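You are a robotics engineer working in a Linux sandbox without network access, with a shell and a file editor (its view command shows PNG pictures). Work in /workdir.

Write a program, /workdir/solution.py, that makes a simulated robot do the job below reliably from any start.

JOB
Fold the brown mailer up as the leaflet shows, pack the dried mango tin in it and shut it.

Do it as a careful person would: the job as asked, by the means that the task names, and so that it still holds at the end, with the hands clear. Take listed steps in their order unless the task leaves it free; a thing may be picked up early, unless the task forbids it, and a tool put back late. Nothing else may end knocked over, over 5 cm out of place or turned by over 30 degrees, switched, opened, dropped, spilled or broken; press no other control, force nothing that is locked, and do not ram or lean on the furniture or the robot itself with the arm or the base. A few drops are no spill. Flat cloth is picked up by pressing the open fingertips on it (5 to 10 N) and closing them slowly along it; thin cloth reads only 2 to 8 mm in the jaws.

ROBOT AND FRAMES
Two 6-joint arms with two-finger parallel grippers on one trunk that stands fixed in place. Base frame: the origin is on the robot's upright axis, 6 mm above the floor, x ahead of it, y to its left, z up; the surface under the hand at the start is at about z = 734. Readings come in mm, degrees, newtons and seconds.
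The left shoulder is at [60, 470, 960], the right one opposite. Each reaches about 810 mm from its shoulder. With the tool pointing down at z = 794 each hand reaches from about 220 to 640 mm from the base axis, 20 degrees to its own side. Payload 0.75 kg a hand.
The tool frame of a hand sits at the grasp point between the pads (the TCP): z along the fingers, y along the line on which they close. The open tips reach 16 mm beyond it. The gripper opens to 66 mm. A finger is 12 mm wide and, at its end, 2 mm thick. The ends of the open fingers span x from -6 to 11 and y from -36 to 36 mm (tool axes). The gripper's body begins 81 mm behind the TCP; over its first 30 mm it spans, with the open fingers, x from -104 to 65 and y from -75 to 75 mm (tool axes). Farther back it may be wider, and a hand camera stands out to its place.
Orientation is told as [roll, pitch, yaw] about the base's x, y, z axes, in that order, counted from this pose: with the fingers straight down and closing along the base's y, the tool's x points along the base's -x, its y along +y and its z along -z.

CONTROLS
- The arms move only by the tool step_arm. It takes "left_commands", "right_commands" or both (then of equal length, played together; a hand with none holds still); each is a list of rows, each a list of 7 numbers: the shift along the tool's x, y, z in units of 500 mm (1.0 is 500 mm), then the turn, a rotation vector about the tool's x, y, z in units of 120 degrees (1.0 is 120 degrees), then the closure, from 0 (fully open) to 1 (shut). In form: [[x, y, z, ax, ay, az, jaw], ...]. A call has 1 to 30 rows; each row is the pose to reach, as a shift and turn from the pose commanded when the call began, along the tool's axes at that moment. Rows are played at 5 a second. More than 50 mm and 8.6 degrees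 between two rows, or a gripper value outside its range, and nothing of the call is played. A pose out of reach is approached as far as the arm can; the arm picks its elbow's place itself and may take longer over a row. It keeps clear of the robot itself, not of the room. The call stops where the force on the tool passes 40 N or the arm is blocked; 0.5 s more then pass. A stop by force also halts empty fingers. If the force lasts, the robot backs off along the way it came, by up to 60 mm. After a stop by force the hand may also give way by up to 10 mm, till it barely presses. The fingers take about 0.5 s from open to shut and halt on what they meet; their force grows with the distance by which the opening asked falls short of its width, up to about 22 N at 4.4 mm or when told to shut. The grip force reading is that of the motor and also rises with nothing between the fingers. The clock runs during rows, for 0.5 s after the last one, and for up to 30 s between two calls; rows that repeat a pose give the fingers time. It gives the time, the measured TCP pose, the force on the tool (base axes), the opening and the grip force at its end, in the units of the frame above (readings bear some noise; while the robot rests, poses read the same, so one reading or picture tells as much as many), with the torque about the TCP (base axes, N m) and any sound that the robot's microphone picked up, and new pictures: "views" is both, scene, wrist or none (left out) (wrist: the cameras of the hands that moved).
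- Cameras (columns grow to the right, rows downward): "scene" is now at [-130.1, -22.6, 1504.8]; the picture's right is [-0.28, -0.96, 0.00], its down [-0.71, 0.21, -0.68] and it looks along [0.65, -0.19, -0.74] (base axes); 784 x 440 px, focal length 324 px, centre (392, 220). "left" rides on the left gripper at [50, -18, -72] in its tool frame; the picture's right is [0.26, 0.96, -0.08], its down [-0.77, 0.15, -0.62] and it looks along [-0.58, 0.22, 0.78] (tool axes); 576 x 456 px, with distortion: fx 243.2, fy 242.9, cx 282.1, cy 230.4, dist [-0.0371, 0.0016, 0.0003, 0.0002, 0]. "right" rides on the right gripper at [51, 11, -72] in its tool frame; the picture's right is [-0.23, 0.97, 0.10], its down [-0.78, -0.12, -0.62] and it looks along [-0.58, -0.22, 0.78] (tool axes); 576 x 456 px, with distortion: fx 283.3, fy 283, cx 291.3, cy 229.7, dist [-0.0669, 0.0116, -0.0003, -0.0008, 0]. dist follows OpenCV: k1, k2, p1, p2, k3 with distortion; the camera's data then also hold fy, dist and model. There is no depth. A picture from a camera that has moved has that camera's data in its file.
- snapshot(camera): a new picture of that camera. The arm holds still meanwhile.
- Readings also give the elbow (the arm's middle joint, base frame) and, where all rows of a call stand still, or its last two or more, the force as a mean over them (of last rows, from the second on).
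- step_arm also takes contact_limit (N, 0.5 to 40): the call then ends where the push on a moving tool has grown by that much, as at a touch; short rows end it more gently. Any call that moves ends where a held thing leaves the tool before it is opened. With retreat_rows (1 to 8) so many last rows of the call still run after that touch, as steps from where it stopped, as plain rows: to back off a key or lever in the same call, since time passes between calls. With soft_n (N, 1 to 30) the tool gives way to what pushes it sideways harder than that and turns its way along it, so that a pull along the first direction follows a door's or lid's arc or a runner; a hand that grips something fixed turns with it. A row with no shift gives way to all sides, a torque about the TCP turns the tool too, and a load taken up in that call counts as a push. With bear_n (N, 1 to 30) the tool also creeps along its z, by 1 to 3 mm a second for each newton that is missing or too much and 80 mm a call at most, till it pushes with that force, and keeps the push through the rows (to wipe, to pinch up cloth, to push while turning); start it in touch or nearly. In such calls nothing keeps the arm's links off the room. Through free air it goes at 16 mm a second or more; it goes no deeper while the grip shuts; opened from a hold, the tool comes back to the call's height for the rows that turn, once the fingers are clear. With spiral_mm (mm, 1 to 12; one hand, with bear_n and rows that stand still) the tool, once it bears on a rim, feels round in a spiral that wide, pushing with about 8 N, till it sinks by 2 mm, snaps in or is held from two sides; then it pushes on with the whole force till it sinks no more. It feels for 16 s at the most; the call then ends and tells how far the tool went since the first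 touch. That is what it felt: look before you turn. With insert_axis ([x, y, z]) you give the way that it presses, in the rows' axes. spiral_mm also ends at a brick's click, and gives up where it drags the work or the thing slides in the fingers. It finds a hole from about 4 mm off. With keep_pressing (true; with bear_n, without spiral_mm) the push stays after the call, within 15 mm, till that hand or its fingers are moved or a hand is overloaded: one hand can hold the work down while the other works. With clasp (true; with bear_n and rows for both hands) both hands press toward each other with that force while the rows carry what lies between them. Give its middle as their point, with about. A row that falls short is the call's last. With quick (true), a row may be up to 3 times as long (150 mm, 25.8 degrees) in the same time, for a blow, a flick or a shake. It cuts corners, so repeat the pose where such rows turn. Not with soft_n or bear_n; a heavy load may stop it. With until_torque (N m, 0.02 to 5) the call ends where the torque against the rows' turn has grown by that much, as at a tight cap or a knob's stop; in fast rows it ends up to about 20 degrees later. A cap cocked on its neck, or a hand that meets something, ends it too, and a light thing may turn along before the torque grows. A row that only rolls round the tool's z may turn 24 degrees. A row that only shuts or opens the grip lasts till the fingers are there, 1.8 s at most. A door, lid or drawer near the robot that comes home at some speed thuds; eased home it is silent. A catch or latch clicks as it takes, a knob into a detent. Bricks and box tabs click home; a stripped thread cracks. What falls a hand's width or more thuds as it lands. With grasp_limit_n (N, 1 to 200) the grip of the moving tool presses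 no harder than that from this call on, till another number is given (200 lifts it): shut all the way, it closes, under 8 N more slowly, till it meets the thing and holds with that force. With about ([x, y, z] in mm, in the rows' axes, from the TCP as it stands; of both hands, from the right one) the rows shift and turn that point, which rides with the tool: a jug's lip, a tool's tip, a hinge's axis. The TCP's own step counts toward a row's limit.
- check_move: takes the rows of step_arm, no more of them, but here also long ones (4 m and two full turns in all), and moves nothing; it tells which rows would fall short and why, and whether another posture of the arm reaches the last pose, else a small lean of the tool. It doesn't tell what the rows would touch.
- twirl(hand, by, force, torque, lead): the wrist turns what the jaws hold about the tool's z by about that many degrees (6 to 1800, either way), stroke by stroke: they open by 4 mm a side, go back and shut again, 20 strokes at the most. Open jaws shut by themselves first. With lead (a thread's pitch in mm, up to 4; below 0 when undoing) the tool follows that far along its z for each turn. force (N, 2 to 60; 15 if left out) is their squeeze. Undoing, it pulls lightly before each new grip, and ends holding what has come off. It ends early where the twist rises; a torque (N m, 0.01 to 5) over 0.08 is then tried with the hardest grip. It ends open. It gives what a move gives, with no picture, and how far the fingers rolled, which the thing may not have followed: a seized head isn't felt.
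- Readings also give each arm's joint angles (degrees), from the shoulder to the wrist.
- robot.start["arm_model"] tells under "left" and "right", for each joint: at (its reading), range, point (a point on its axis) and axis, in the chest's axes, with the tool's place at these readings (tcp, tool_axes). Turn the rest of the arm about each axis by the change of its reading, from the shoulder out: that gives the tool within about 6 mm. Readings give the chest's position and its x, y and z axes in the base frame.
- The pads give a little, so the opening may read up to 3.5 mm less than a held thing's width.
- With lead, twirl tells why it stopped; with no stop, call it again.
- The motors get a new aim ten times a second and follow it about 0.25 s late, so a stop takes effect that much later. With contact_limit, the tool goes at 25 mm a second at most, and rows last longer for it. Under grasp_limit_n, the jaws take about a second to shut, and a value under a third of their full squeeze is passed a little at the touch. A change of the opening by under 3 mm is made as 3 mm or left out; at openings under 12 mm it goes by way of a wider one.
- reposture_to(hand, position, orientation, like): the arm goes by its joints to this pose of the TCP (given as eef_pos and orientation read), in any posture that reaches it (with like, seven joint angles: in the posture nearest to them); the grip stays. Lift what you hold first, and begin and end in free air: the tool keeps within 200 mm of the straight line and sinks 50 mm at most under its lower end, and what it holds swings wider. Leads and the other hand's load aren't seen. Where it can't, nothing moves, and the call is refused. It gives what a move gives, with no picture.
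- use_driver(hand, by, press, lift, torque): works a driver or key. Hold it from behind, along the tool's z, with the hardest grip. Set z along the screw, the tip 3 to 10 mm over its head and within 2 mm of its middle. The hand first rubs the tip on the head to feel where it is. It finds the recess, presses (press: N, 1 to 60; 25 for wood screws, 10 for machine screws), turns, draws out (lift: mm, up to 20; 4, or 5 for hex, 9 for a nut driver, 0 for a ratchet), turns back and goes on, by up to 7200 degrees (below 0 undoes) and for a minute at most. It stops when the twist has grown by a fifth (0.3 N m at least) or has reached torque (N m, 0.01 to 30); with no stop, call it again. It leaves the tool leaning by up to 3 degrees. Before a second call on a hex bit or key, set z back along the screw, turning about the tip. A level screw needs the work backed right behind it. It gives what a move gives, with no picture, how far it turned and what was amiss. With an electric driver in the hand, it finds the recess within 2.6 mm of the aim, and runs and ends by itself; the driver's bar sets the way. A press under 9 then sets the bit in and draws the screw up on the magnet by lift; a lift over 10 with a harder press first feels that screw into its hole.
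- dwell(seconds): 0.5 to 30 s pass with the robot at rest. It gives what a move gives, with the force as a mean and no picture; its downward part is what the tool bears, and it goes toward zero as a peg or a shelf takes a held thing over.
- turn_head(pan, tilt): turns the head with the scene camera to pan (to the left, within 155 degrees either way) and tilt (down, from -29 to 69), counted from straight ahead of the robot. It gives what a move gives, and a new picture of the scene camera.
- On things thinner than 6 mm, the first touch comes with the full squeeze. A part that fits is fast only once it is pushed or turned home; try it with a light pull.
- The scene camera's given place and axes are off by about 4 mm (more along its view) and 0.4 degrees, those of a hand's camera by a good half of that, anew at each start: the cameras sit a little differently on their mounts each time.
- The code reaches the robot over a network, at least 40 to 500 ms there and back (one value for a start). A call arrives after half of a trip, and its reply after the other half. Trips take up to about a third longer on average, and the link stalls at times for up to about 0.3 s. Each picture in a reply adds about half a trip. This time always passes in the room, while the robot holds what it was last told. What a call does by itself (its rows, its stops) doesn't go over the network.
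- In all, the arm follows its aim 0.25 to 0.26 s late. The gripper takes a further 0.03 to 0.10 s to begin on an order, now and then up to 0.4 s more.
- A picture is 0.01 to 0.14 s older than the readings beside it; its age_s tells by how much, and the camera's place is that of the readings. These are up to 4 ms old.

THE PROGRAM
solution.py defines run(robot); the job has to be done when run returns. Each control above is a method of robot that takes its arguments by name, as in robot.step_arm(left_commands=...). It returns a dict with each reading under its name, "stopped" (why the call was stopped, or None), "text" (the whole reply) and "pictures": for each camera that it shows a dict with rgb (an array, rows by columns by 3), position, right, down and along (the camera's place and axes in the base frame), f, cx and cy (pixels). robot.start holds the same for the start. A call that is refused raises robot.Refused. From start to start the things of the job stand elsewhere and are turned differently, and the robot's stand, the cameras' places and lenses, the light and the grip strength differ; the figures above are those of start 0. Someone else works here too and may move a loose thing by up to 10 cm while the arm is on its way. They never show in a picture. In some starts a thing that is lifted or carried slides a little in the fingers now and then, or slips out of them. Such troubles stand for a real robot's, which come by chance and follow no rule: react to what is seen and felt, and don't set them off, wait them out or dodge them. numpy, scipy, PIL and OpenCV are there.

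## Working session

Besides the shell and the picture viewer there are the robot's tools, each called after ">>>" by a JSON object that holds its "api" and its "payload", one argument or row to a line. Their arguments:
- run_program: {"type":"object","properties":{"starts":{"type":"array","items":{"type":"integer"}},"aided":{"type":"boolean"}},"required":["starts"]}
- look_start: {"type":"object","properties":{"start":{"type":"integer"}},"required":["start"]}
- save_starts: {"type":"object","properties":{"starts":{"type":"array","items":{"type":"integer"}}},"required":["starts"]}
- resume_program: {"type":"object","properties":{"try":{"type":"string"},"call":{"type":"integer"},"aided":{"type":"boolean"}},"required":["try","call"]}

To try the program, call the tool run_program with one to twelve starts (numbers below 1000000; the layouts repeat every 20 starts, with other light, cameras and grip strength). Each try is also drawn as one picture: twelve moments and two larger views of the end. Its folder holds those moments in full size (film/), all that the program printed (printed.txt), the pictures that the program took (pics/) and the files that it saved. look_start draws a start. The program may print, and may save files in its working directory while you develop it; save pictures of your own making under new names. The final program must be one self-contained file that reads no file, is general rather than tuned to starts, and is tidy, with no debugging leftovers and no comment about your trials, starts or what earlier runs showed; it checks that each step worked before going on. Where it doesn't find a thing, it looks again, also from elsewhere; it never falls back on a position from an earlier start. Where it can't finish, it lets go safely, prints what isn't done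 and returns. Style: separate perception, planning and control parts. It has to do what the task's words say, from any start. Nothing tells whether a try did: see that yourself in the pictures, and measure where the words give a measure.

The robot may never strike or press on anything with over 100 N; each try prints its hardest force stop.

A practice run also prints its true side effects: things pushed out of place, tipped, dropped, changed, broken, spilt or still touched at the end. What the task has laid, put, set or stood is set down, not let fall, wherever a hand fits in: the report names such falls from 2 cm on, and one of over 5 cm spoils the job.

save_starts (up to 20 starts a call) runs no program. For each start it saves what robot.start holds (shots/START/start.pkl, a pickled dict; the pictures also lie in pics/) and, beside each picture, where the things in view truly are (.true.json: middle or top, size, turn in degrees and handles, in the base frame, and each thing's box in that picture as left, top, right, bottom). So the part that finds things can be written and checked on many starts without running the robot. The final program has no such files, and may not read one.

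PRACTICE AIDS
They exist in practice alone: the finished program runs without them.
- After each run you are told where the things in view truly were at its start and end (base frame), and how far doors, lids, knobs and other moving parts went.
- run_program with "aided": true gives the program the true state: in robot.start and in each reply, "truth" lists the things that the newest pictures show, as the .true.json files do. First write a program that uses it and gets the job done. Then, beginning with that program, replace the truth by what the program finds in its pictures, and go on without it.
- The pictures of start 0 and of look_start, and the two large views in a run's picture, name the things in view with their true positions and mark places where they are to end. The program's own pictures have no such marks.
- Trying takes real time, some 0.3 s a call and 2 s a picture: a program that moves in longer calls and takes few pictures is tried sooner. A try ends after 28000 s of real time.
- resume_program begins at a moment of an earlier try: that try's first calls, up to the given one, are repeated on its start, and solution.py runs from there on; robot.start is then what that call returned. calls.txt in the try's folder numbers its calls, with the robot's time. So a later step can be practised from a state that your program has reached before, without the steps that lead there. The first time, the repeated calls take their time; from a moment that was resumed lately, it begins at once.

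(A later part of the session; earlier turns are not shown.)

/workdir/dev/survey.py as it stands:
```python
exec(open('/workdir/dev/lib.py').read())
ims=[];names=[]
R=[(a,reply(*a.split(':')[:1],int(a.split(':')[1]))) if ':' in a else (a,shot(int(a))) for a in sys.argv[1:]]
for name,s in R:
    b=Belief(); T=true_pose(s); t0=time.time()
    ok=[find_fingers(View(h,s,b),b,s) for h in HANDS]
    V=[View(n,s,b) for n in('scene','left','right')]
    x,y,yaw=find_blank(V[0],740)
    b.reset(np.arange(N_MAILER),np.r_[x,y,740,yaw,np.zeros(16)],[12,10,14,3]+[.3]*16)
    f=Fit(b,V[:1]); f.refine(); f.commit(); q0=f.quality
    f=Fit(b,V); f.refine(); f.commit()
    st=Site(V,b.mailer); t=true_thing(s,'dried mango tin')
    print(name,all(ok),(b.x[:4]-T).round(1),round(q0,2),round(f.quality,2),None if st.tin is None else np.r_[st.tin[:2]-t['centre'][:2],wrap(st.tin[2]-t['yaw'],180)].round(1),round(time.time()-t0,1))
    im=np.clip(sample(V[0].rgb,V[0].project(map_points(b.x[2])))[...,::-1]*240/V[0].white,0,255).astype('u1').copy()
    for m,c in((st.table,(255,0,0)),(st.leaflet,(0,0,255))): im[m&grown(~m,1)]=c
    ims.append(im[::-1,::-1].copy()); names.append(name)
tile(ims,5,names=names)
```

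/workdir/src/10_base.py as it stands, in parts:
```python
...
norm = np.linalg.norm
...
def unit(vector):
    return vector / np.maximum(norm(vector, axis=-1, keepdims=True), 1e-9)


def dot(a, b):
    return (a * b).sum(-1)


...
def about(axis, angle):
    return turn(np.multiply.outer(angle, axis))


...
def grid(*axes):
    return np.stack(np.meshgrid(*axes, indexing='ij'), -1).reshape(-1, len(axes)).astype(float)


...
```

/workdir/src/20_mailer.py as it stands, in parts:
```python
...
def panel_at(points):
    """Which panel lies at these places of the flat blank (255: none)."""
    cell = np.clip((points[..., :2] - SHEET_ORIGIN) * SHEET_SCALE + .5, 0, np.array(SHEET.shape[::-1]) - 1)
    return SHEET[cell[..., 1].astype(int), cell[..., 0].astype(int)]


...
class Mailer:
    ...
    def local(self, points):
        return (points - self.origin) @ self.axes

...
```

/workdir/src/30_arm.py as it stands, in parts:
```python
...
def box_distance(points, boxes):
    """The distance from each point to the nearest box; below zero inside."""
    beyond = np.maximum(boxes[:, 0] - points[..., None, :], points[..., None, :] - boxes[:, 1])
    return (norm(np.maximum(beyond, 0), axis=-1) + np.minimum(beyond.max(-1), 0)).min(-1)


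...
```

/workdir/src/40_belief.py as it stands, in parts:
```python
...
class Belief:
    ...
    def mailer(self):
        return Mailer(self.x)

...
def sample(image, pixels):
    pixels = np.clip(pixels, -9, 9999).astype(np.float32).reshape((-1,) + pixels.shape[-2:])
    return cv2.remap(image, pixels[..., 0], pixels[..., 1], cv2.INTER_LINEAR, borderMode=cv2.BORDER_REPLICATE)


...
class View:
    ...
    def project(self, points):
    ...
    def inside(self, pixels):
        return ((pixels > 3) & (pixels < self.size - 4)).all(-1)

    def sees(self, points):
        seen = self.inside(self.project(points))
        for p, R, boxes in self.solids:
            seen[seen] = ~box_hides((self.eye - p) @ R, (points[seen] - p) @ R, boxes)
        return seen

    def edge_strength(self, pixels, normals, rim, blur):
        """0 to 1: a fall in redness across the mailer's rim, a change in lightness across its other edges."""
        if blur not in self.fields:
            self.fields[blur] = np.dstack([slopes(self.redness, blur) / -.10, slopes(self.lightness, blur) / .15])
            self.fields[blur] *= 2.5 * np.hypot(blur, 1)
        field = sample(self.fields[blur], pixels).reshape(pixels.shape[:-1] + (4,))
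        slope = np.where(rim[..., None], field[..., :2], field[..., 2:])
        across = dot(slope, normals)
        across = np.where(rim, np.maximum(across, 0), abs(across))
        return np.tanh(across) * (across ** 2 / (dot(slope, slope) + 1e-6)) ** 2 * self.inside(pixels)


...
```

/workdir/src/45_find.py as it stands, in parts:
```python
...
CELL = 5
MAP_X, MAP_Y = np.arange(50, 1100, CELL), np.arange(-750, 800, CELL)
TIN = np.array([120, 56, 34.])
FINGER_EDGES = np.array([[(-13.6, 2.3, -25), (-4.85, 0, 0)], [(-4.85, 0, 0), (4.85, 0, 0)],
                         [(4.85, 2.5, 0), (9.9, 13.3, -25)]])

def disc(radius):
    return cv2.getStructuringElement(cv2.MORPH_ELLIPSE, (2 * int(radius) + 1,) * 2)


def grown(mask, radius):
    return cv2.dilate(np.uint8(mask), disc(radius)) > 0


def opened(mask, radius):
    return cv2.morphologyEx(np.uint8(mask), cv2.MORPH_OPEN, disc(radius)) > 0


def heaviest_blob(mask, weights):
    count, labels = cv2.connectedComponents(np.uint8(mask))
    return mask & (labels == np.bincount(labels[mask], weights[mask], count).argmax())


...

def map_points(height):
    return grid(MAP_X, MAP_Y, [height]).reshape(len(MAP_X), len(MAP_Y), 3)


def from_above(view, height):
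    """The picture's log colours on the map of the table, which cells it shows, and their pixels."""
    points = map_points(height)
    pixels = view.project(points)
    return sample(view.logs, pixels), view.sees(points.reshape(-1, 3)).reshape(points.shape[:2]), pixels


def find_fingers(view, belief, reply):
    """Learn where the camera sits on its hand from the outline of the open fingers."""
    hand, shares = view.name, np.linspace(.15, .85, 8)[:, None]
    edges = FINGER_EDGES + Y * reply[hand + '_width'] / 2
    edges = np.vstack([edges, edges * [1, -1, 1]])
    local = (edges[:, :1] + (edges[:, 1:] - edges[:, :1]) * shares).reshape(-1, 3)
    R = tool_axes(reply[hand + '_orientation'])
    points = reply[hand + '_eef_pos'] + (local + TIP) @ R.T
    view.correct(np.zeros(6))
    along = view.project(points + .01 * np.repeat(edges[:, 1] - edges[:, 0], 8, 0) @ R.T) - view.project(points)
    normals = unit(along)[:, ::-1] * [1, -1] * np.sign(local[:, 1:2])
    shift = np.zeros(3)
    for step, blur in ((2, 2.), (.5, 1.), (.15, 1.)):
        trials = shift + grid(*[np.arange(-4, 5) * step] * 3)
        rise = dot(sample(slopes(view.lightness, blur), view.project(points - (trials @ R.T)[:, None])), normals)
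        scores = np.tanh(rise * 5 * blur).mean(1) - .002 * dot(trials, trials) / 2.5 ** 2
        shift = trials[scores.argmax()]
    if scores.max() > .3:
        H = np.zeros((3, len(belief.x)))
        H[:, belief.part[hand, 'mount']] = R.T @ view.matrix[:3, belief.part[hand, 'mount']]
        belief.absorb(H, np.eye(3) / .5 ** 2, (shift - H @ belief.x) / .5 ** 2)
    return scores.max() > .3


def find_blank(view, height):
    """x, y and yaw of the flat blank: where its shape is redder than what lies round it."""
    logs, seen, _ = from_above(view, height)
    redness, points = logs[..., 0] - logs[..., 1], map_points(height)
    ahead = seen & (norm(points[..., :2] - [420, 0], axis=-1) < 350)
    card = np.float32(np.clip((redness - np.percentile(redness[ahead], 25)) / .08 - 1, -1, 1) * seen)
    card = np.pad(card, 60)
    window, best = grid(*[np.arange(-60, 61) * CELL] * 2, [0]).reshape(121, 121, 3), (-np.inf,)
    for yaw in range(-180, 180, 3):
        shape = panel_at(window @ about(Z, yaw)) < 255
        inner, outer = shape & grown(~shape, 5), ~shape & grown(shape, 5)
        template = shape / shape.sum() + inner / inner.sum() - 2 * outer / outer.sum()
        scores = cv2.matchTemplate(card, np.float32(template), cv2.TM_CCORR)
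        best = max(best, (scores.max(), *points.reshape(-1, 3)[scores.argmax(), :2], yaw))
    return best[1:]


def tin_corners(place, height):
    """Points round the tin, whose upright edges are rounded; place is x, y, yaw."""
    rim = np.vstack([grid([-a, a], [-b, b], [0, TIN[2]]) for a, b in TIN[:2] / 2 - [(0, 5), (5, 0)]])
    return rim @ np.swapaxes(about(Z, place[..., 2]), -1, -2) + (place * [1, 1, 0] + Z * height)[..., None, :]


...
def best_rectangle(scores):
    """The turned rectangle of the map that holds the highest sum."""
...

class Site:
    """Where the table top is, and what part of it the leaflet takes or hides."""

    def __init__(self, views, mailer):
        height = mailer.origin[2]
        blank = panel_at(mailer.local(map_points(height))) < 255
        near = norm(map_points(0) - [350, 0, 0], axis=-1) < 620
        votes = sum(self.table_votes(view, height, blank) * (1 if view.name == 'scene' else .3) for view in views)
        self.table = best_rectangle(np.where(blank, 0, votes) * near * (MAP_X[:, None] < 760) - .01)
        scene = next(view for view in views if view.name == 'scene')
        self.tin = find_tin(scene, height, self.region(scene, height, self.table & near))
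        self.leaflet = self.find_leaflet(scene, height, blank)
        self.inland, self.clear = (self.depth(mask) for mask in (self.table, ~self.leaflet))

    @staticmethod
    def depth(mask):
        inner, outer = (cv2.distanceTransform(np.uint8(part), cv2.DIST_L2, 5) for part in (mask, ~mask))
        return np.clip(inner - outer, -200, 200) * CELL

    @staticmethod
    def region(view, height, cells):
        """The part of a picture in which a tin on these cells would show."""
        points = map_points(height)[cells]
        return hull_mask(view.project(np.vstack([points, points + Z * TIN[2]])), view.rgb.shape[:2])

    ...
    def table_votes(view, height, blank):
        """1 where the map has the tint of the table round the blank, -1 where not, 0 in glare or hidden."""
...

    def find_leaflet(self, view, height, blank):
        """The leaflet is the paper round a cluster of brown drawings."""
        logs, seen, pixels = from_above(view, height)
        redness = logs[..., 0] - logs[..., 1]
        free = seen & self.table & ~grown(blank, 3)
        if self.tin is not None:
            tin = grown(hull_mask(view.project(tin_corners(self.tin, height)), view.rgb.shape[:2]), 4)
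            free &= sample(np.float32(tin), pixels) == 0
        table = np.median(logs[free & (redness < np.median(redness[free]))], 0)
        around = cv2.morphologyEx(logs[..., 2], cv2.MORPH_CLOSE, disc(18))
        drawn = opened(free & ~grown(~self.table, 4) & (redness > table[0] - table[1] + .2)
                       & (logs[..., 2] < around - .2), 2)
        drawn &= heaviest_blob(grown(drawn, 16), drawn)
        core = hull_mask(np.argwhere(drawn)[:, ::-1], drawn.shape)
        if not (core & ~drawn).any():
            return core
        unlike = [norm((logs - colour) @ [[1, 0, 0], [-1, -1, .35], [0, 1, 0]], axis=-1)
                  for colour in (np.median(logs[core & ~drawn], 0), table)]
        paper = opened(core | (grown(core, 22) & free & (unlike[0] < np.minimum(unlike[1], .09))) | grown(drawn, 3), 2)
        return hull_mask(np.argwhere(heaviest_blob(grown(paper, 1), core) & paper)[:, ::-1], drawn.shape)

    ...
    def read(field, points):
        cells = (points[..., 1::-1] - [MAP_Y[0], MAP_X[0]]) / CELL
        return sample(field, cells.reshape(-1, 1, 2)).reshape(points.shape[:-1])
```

View /tmp/m.png

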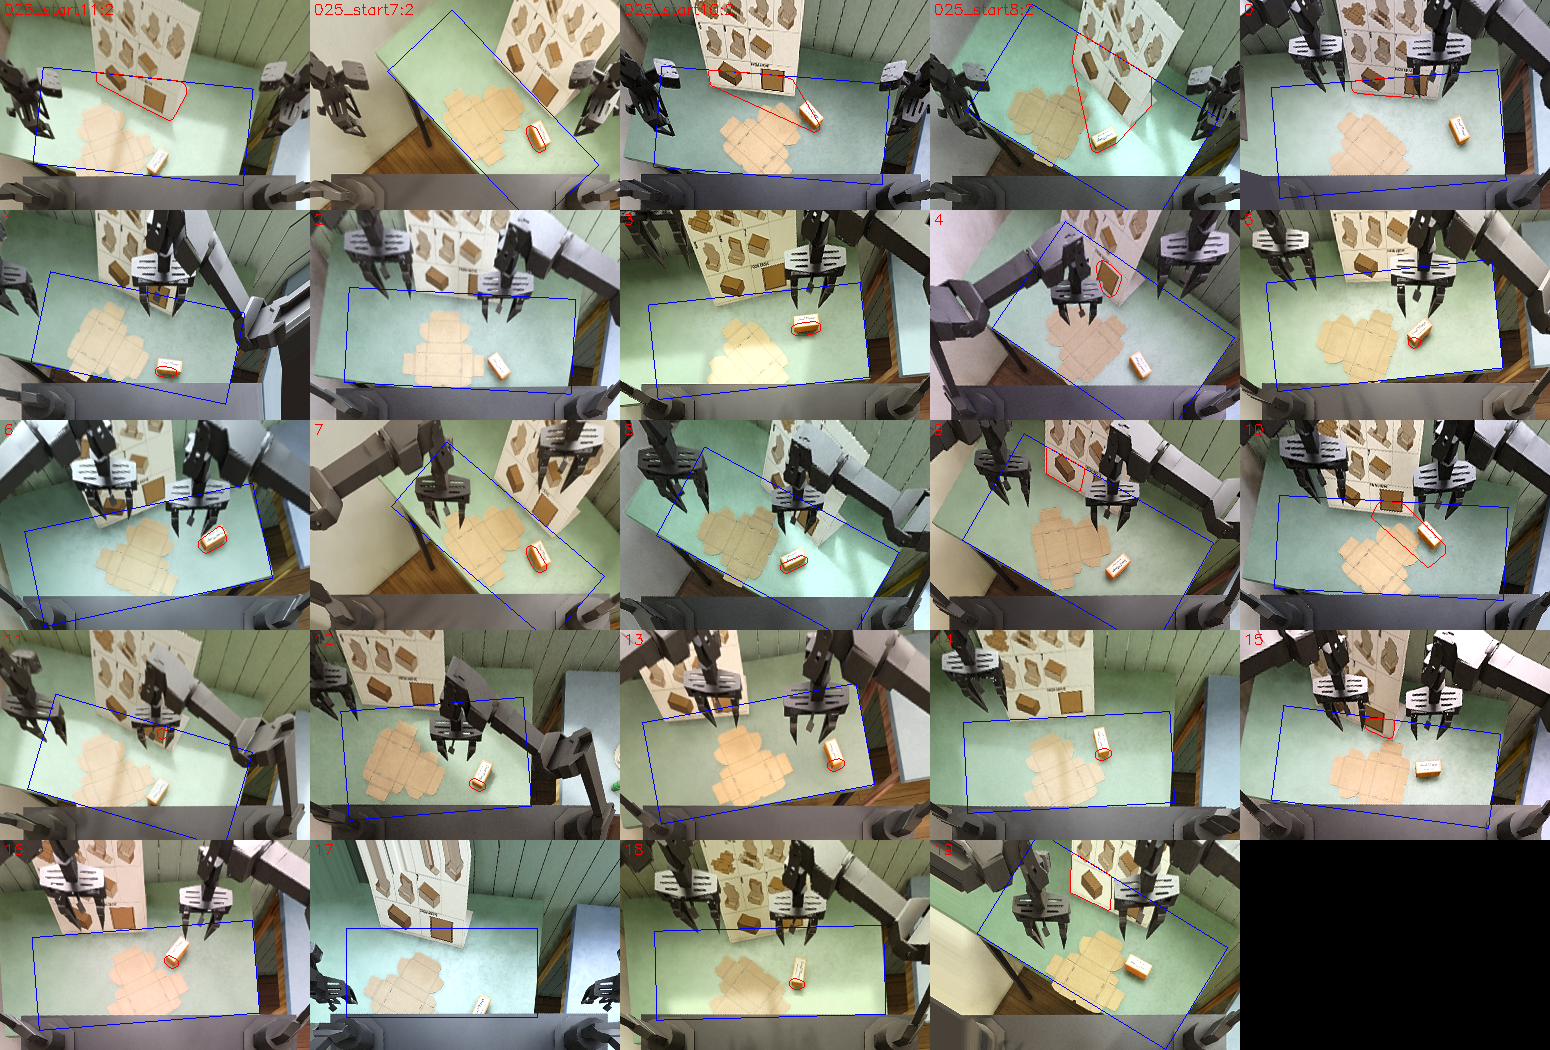

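```bash
cd /workdir/src; python3 - <<'E'
f='45_find.py'; s=open(f).read()
a=s.index("def tin_corners"); b=s.index("class Site:")
s=s[:a]+'''def on_table(place, height, points):
    """Where points of a thing lie that stands at place: x, y, yaw."""
    return points @ np.swapaxes(about(Z, place[..., 2]), -1, -2) + (place * [1, 1, 0] + Z * height)[..., None, :]


def tin_corners(place, height):
    return on_table(place, height, grid([-.5, .5], [-.5, .5], [0, 1]) * TIN)


def tin_scores(view, places, height, orange, blur):
    """How well a tin at each place fits: a fall in redness round its outline, and orange on its sides."""
    feet = np.vstack([grid(np.linspace(-48, 48, 7), [-28, 28], [0]), grid([-60, 60], np.linspace(-18, 18, 4), [0])])
    outward = np.trunc(feet / TIN * 2)
    feet, outward = on_table(places, height, feet), on_table(places * Z, 0, outward)
    facing = np.maximum(dot(unit(view.eye - feet), outward), 0)
    rim = feet + Z * TIN[2] * (facing == 0)[..., None]
    pixels = view.project(rim)
    normals = unit(view.project(rim + np.cross(Z, outward)) - pixels)[..., ::-1] * [-1, 1]
    outline = view.edge_strength(pixels, normals, np.array(True), blur, contrast=2)
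    sides = sum(sample(orange, view.project(feet + Z * z)) for z in (8, 24)) / 2
    return outline.mean(1) + .3 * dot(sides, facing) / (facing.sum(1) + .5)


def find_tin(view, height, region):
    """x, y and yaw of the tin, looked for round the most orange spot in a region of the picture, or None."""
    rgb = view.rgb / view.white
    orange = 1.5 * rgb[..., 0] - .5 * rgb[..., 1] - 1.7 * rgb[..., 2]
    if region.sum() < 50:
        return None
    orange = np.clip(orange / max(np.sort(orange[region])[-25], .1), 0, 1)
    pixels = np.argwhere(heaviest_blob(grown(region & (orange > .4), 1), orange ** 4))[:, ::-1]
    if not len(pixels):
        return None
    cells = map_points(height + TIN[2] / 2).reshape(-1, 3)
    middle = cells[norm(view.project(cells) - (pixels.min(0) + pixels.max(0)) / 2, axis=1).argmin()]
    place, pixel = middle * [1, 1, 0], norm(middle - view.eye) / view.data['f']
    for step, count in ((5, 7), (2, 4), (.6, 4)):
        trials = place + grid(*[np.arange(-count, count + 1) * step] * 3) * [1, 1, 2.4]
        scores = tin_scores(view, trials, height, orange, max(1., round(.6 * step / pixel)))
        place = trials[scores.argmax()]
    view.tin_score = scores.max()
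    return place if scores.max() > .4 else None


def table_top(votes):
    """The turned rectangle of the map that holds the most votes, with its far long side left open."""
    cells, best = map_points(0)[::2, ::2].reshape(-1, 3), (-np.inf,)
    for yaw in np.arange(-75, 75, 1.5):
        bins = np.int32((cells @ about(Z, yaw))[:, :2] / 10 + 150.5)
        table = np.bincount(bins @ [300, 1], votes[::2, ::2].ravel(), 300 * 300).reshape(300, 300)
        sums = np.cumsum(np.cumsum(table[::-1], 0)[::-1], 1)
        totals = sums - np.minimum.accumulate(sums, 1)
        front, left = np.unravel_index(totals.argmax(), totals.shape)
        best = max(best, (totals.max(), yaw, front, sums[front, :left + 1].argmin() + 1, left + 1))
    _, yaw, front, right, left = best
    bins = map_points(0) @ about(Z, yaw) / 10 + 150.5
    return (bins[..., 0] >= front) & (bins[..., 1] >= right) & (bins[..., 1] < left)


'''+s[b:]
s=s.replace("best_rectangle(np.where(blank, 0, votes) * near * (MAP_X[:, None] < 760) - .01)","table_top((np.where(blank, 0, votes) - .02) * near * (MAP_X[:, None] < 700))")
s=s.replace("self.region(scene, height, self.table & near)","self.region(scene, height, self.table & near & (MAP_X[:, None] < 650))")
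s=s.replace("free = seen & self.table & ~grown(blank, 3)","free = seen & self.table & ~grown(blank, 3) & (MAP_X[:, None] < 950)")
open(f,'w').write(s)
f='40_belief.py'; s=open(f).read()
s=s.replace("rim, blur):\n        \"\"\"0 to 1","rim, blur, contrast=1):\n        \"\"\"0 to 1").replace("return np.tanh(across) *","return np.tanh(across / contrast) *")
open(f,'w').write(s)
E
cd ../dev; sed -i 's/,round(time.time()-t0,1))/,round(float(V[0].tin_score),2))/; s/all(ok),(b.x\[:4\]-T).round(1),round(q0,2),/all(ok),/' survey.py; python3 survey.py 025_start{11,7,10,8}:2 $(seq 0 19)
```

```text
025_start11:2 True 0.79 [307.8  22.4 -83.1] 0.67
025_start7:2 True 0.88 [ 7.  -5.6 -0.6] 0.99
025_start10:2 True 0.88 [ 5.6 -5.4  1.2] 1.06
025_start8:2 True 0.8 [ 4.   0.4 -0.4] 0.95
0 True 0.93 [ 7. -6.  0.] 0.97
1 True 0.75 [ 8.2  6.  -0.4] 0.91
2 True 0.89 [ 0.4 -3.   0. ] 0.94
3 True 0.9 [ 8.4 -5.6 -1. ] 0.94
4 True 0.82 [4.6 2.  0.6] 0.96
5 True 0.87 [17.6  2.   0.4] 0.92
6 True 0.89 [ 7.4 -6.   0. ] 0.93
7 True 0.9 [ 5.6 -6.4  1.4] 1.0
8 True 0.77 [ 1.   3.4 -0.4] 0.95
9 True 0.87 [-1.6  1.6  0.4] 1.03
10 True 0.89 [4.2 2.6 1.2] 1.06
11 True 0.76 [1.4 1.  0.4] 0.66
12 True 0.85 [1.  2.6 1.1] 0.9
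13 True 0.9 [ 2.4  1.6 -0.4] 0.99
14 True 0.9 None 0.39
15 True 0.9 [-2.6 -3.8 -0.4] 0.94
16 True 0.9 [4.8 3.6 1.6] 0.92
17 True 0.87 [396.6 199.8 -82.1] 0.63
18 True 0.89 None 0.35
19 True 0.7 [ 4.8 -3.   1.9] 0.97
```

View /tmp/m.png

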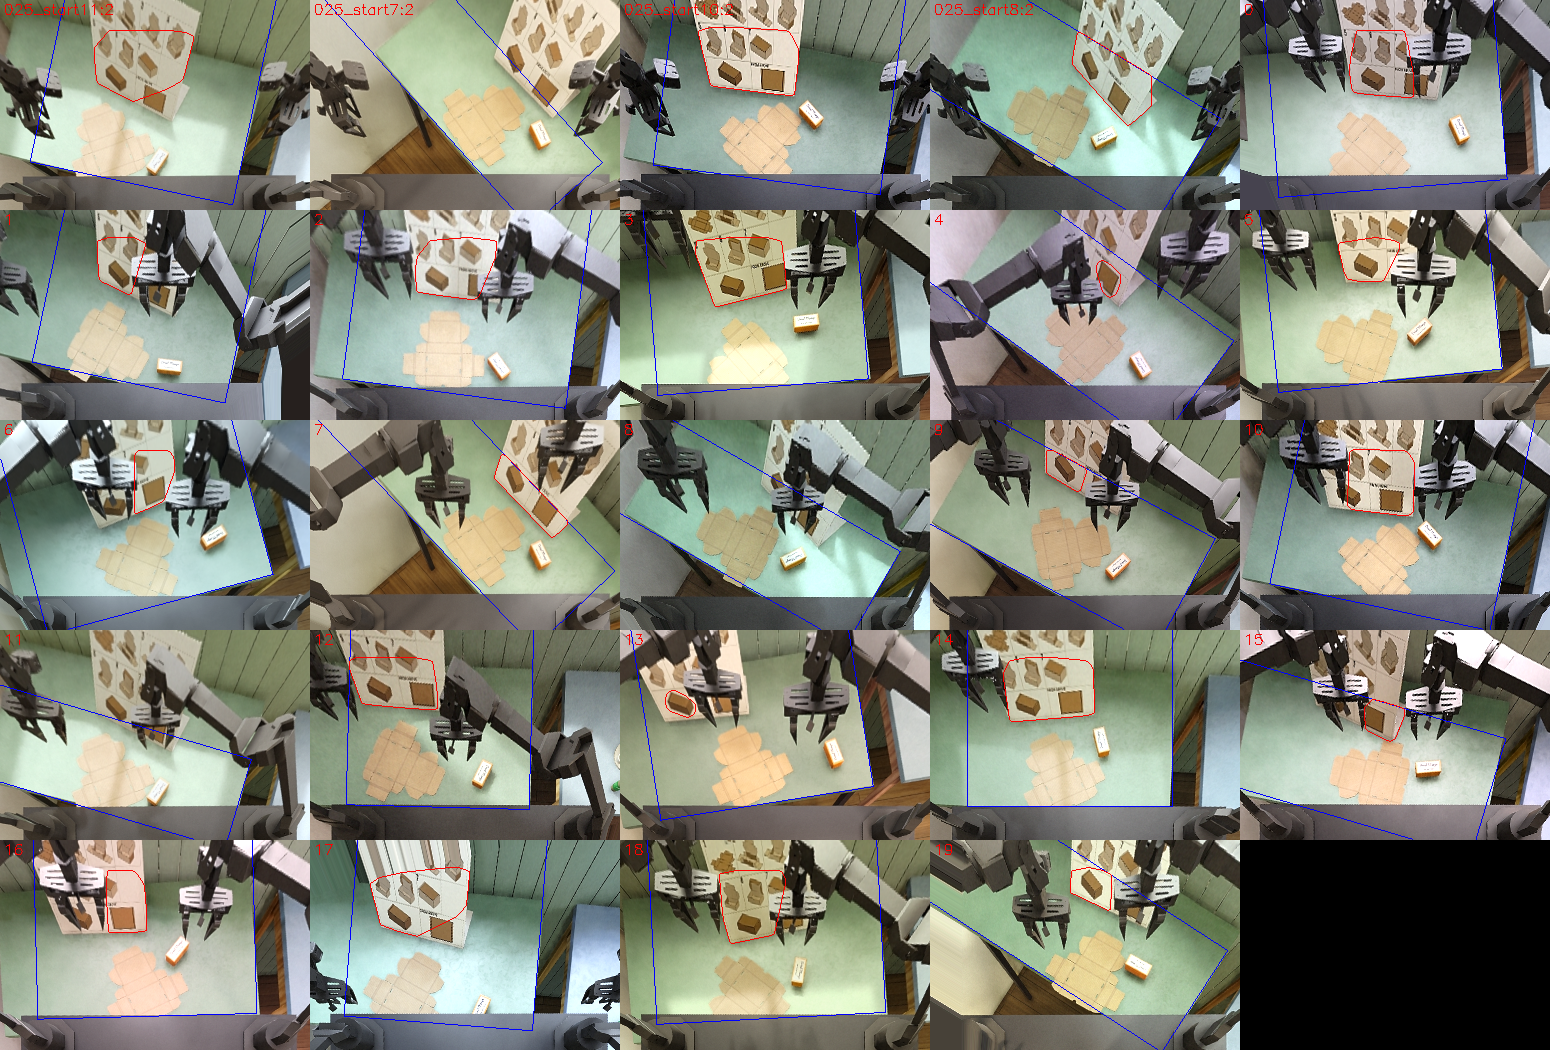

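```bash
cd /workdir/src; python3 - <<'E'
f='45_find.py'; s=open(f).read()
a=s.index("def opened"); b=s.index("def map_points"); s=s[:a]+s[b:]
a=s.index("def disc"); b=s.index("def map_points")
s=s[:a]+'''def grown(mask, radius):
    return cv2.dilate(np.uint8(mask), cv2.getStructuringElement(cv2.MORPH_ELLIPSE, (2 * radius + 1,) * 2)) > 0


'''+s[b:]
a=s.index("def from_above"); b=s.index("def find_fingers")
s=s[:a]+'''def from_above(view, height):
    """The picture's log colours on the map of the table, and which cells it shows."""
    points = map_points(height)
    return sample(view.logs, view.project(points)), view.sees(points.reshape(-1, 3)).reshape(points.shape[:2])


'''+s[b:]
a=s.index("def find_blank"); b=s.index("def on_table")
s=s[:a]+'''def redder_than_table(view, height, margin):
    """A map that is 1 where the picture is clearly redder than the table, -1 on the table, 0 if unknown."""
    logs, seen = from_above(view, height)
    seen &= logs[..., 1] < max(view.logs[..., 1].max() - .05, np.median(logs[seen, 1]) + .1)
    redness = logs[..., 0] - logs[..., 1]
    ahead = seen & (norm(map_points(0) - [420, 0, 0], axis=-1) < 350)
    return np.clip((redness - np.percentile(redness[ahead], 25)) / margin - 1, -1, 1) * seen


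def match_shape(scores, yaws, template):
    """The x, y and yaw at which a template, a function of points in its own frame, best fits a map."""
    window, best = grid(*[np.arange(-60, 61) * CELL] * 2, [0]).reshape(121, 121, 3), (-np.inf,)
    for yaw in yaws:
        fits = cv2.matchTemplate(np.float32(np.pad(scores, 60)), np.float32(template(window @ about(Z, yaw))),
                                 cv2.TM_CCORR)
        row, column = np.unravel_index(fits.argmax(), fits.shape)
        best = max(best, (fits.max(), MAP_X[row], MAP_Y[column], yaw))
    return np.array(best[1:], float)


def find_blank(view, height):
    def template(points):
        shape = panel_at(points) < 255
        inner, outer = shape & grown(~shape, 5), ~shape & grown(shape, 5)
        return shape / shape.sum() + inner / inner.sum() - 2 * outer / outer.sum()

    return match_shape(redder_than_table(view, height, .08), range(-180, 180, 3), template)


def find_leaflet(view, height, table, blank, yaw):
    """The middle of the leaflet's lower edge, and the direction in which it leans back."""
    def template(points):
        back, aside = points[..., 0], abs(points[..., 1])
        sheet = (back > 0) & (aside < LEAFLET[0, 1, 1])
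        return sheet * (.3 + (back < 50)) - (~sheet & (abs(back) < 50) & (aside < 270))

    scores = np.where(blank, -1, redder_than_table(view, height, .05)) * table
    return match_shape(scores, yaw + np.arange(-24, 25, 2), template)


'''+s[b:]
a=s.index("    sides = sum("); b=s.index("    @staticmethod\n    def table_votes")
s=s[:a]+'''    sides = sum(sample(orange, view.project(feet + Z * z)) for z in (8, 24)) / 2
    label = sample(orange, view.project(on_table(places, height, grid([-40, 0, 40], [-12, 12], [TIN[2]]))))
    return outline.mean(1) + .3 * dot(sides, facing) / (facing.sum(1) + .5) - .6 * label.mean(1)


def orange_spots(view, height, allowed):
    """How orange each pixel is, and the places over allowed cells of the map that are most so."""
    rgb, cells = view.rgb / view.white, map_points(height + TIN[2] / 2)[allowed]
    orange = 1.5 * rgb[..., 0] - .5 * rgb[..., 1] - 1.7 * rgb[..., 2]
    pixels, spots = view.project(cells), []
    strength = sample(cv2.GaussianBlur(orange, (0, 0), 1), pixels[:, None])[:, 0] * view.inside(pixels)
    top = max(strength.max(), .15)
    while len(spots) < 3 and strength.max() > max(.05, .3 * top):
        spots.append(cells[strength.argmax()] * [1, 1, 0])
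        strength[norm((cells - spots[-1])[:, :2], axis=1) < 130] = 0
    return np.clip(orange / top, 0, 1), spots


def find_tin(views, height, allowed):
    """x, y and yaw of the tin, or None."""
    oranges, spots = zip(*(orange_spots(view, height, allowed) for view in views))

    def best_near(place, step, count):
        trials = place + grid(*[np.arange(-count, count + 1) * step] * 3) * [1, 1, 1.3]
        middle, total, weight = place * [1, 1, 0] + Z * height, np.zeros(len(trials)), .1
        for view, orange in zip(views, oranges):
            pixel = norm(middle - view.eye) / view.data['f']
            share = view.sees(tin_corners(place, height)).mean() * 3 / max(pixel, 1)
            if share:
                total += share * tin_scores(view, trials, height, orange, max(1., round(.6 * step / pixel)))
                weight += share
        return total.max() / weight, tuple(trials[total.argmax()])

    found = [best_near(np.array(best_near(spot, 9, 7)[1]), 2.5, 4) for spot in sum(spots, [])]
    score, place = best_near(np.array(max(found)[1]), .7, 4) if found else (0, None)
    return np.array(place) if score > .4 else None


def table_top(votes):
    """The turned rectangle of the map that holds the most votes, its far long side left open, and its yaw."""
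    cells, best = map_points(0)[::2, ::2].reshape(-1, 3), (-np.inf,)
    for yaw in np.arange(-90, 90, 1.5):
        bins = np.int32((cells @ about(Z, yaw))[:, :2] / 10 + 150.5)
        table = np.bincount(bins @ [300, 1], votes[::2, ::2].ravel(), 300 * 300).reshape(300, 300)
        sums = np.cumsum(np.cumsum(table, 0), 1)
        sums = sums[50:] - sums[:-50]
        totals = sums - np.minimum.accumulate(sums, 1)
        front, left = np.unravel_index(totals.argmax(), totals.shape)
        best = max(best, (totals.max(), yaw, front + 1, sums[front, :left + 1].argmin() + 1, left + 1))
    _, yaw, front, right, left = best
    bins = map_points(0) @ about(Z, yaw) / 10 + 150.5
    return (bins[..., 0] >= front) & (bins[..., 1] >= right) & (bins[..., 1] < left), yaw


class Site:
    """Where the table top is, and where the leaflet stands on it."""

    def __init__(self, views, mailer):
        height = mailer.origin[2]
        blank = panel_at(mailer.local(map_points(height))) < 255
        votes = sum(self.table_votes(view, height, blank) * (1 if view.name == 'scene' else .3) for view in views)
        near = norm(map_points(0) - [250, 0, 0], axis=-1) < 650
        table, yaw = table_top((np.where(blank, 0, votes) - .02) * near)
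        self.leaflet = find_leaflet(next(view for view in views if view.name == 'scene'), height, table, blank, yaw)
        inner, outer = (cv2.distanceTransform(np.uint8(part), cv2.DIST_L2, 5) for part in (table, ~table))
        self.depth = np.clip(inner - outer, -200, 200) * CELL
        self.free = table & near & (self.from_leaflet(map_points(0), 0) > 20) & (MAP_X[:, None] < 700)

'''+s[b:]
a=s.index("    def find_leaflet(self")
s=s[:a]+'''    def inland(self, points):
        """How far points lie inside the table's edge."""
        cells = (points[..., 1::-1] - [MAP_Y[0], MAP_X[0]]) / CELL
        return sample(self.depth, cells.reshape(-1, 1, 2)).reshape(points.shape[:-1])

    def from_leaflet(self, points, height):
        return box_distance((points - np.r_[self.leaflet[:2], height]) @ about(Z, self.leaflet[2]), LEAFLET)


'''
s=s.replace("logs, seen, _ = from_above","logs, seen = from_above").replace("FINGER_EDGES = np","LEAFLET = np.array([[(0, -210, -50), (195, 210, 130)], [(45, -210, 130), (150, 210, 270)]], float)\nFINGER_EDGES = np",1)
open(f,'w').write(s)
f='../dev/survey.py'; s=open(f).read()
s=s.replace("st=Site(V,b.mailer);","st=Site(V,b.mailer); st.tin=find_tin(V,b.x[2],st.free);").replace("round(float(V[0].tin_score),2)","round(time.time()-t0),end=' ; '").replace("((st.table,(255,0,0)),(st.leaflet,(0,0,255)))","((st.depth>0,(255,0,0)),(st.from_leaflet(map_points(0),0)<0,(0,0,255)))")
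open(f,'w').write(s)
E
cd ../dev; python3 survey.py 025_start{11,7,10,8}:2 $(seq 0 19)
```

```text
025_start11:2 True 0.79 [2.5 1.3 0.8] 4 ; 025_start7:2 True 0.88 [ 6.2 -4.5 -0.3] 3 ; 025_start10:2 True 0.88 [ 2.7 -3.8 -0.4] 3 ; 025_start8:2 True 0.8 [ 1.   1.2 -0.2] 3 ; 0 True 0.93 [ 0.7 -5.8 -0.6] 3 ; 1 True 0.75 [ 5.6  6.  -0.2] 2 ; 2 True 0.89 [-1.7 -3.9  0. ] 3 ; 3 True 0.9 [ 6.  -4.  -1.2] 3 ; 4 True 0.82 [ 1.3  3.3 -0.2] 3 ; 5 True 0.87 [17.1  2.   0.2] 2 ; 6 True 0.89 [ 5.7 -5.   0.6] 3 ; 7 True 0.9 [ 4.  -5.  -0.3] 3 ; 8 True 0.77 [-1.   5.7  0.3] 3 ; 9 True 0.87 [-2.6  0.8  0.2] 3 ; 10 True 0.89 [1.3 3.  0.6] 3 ; 11 True 0.76 [ 1.   1.7 -0.1] 3 ; 12 True 0.85 [ 0.3  3.  -0.6] 3 ; 13 True 0.9 [2.5 0.8 1. ] 2 ; 14 True 0.9 [ 0.2 -1.8  0. ] 2 ; 15 True 0.9 [-3.8 -3.7 -0.2] 3 ; 16 True 0.9 [4.1 3.5 0.7] 3 ; 17 True 0.87 [ 8.2  5.  -0.3] 2 ; 18 True 0.89 [ 4.5 -2.8 -1.8] 2 ; 19 True 0.7 [ 3.8 -2.7  0.8] 3 ; 
```

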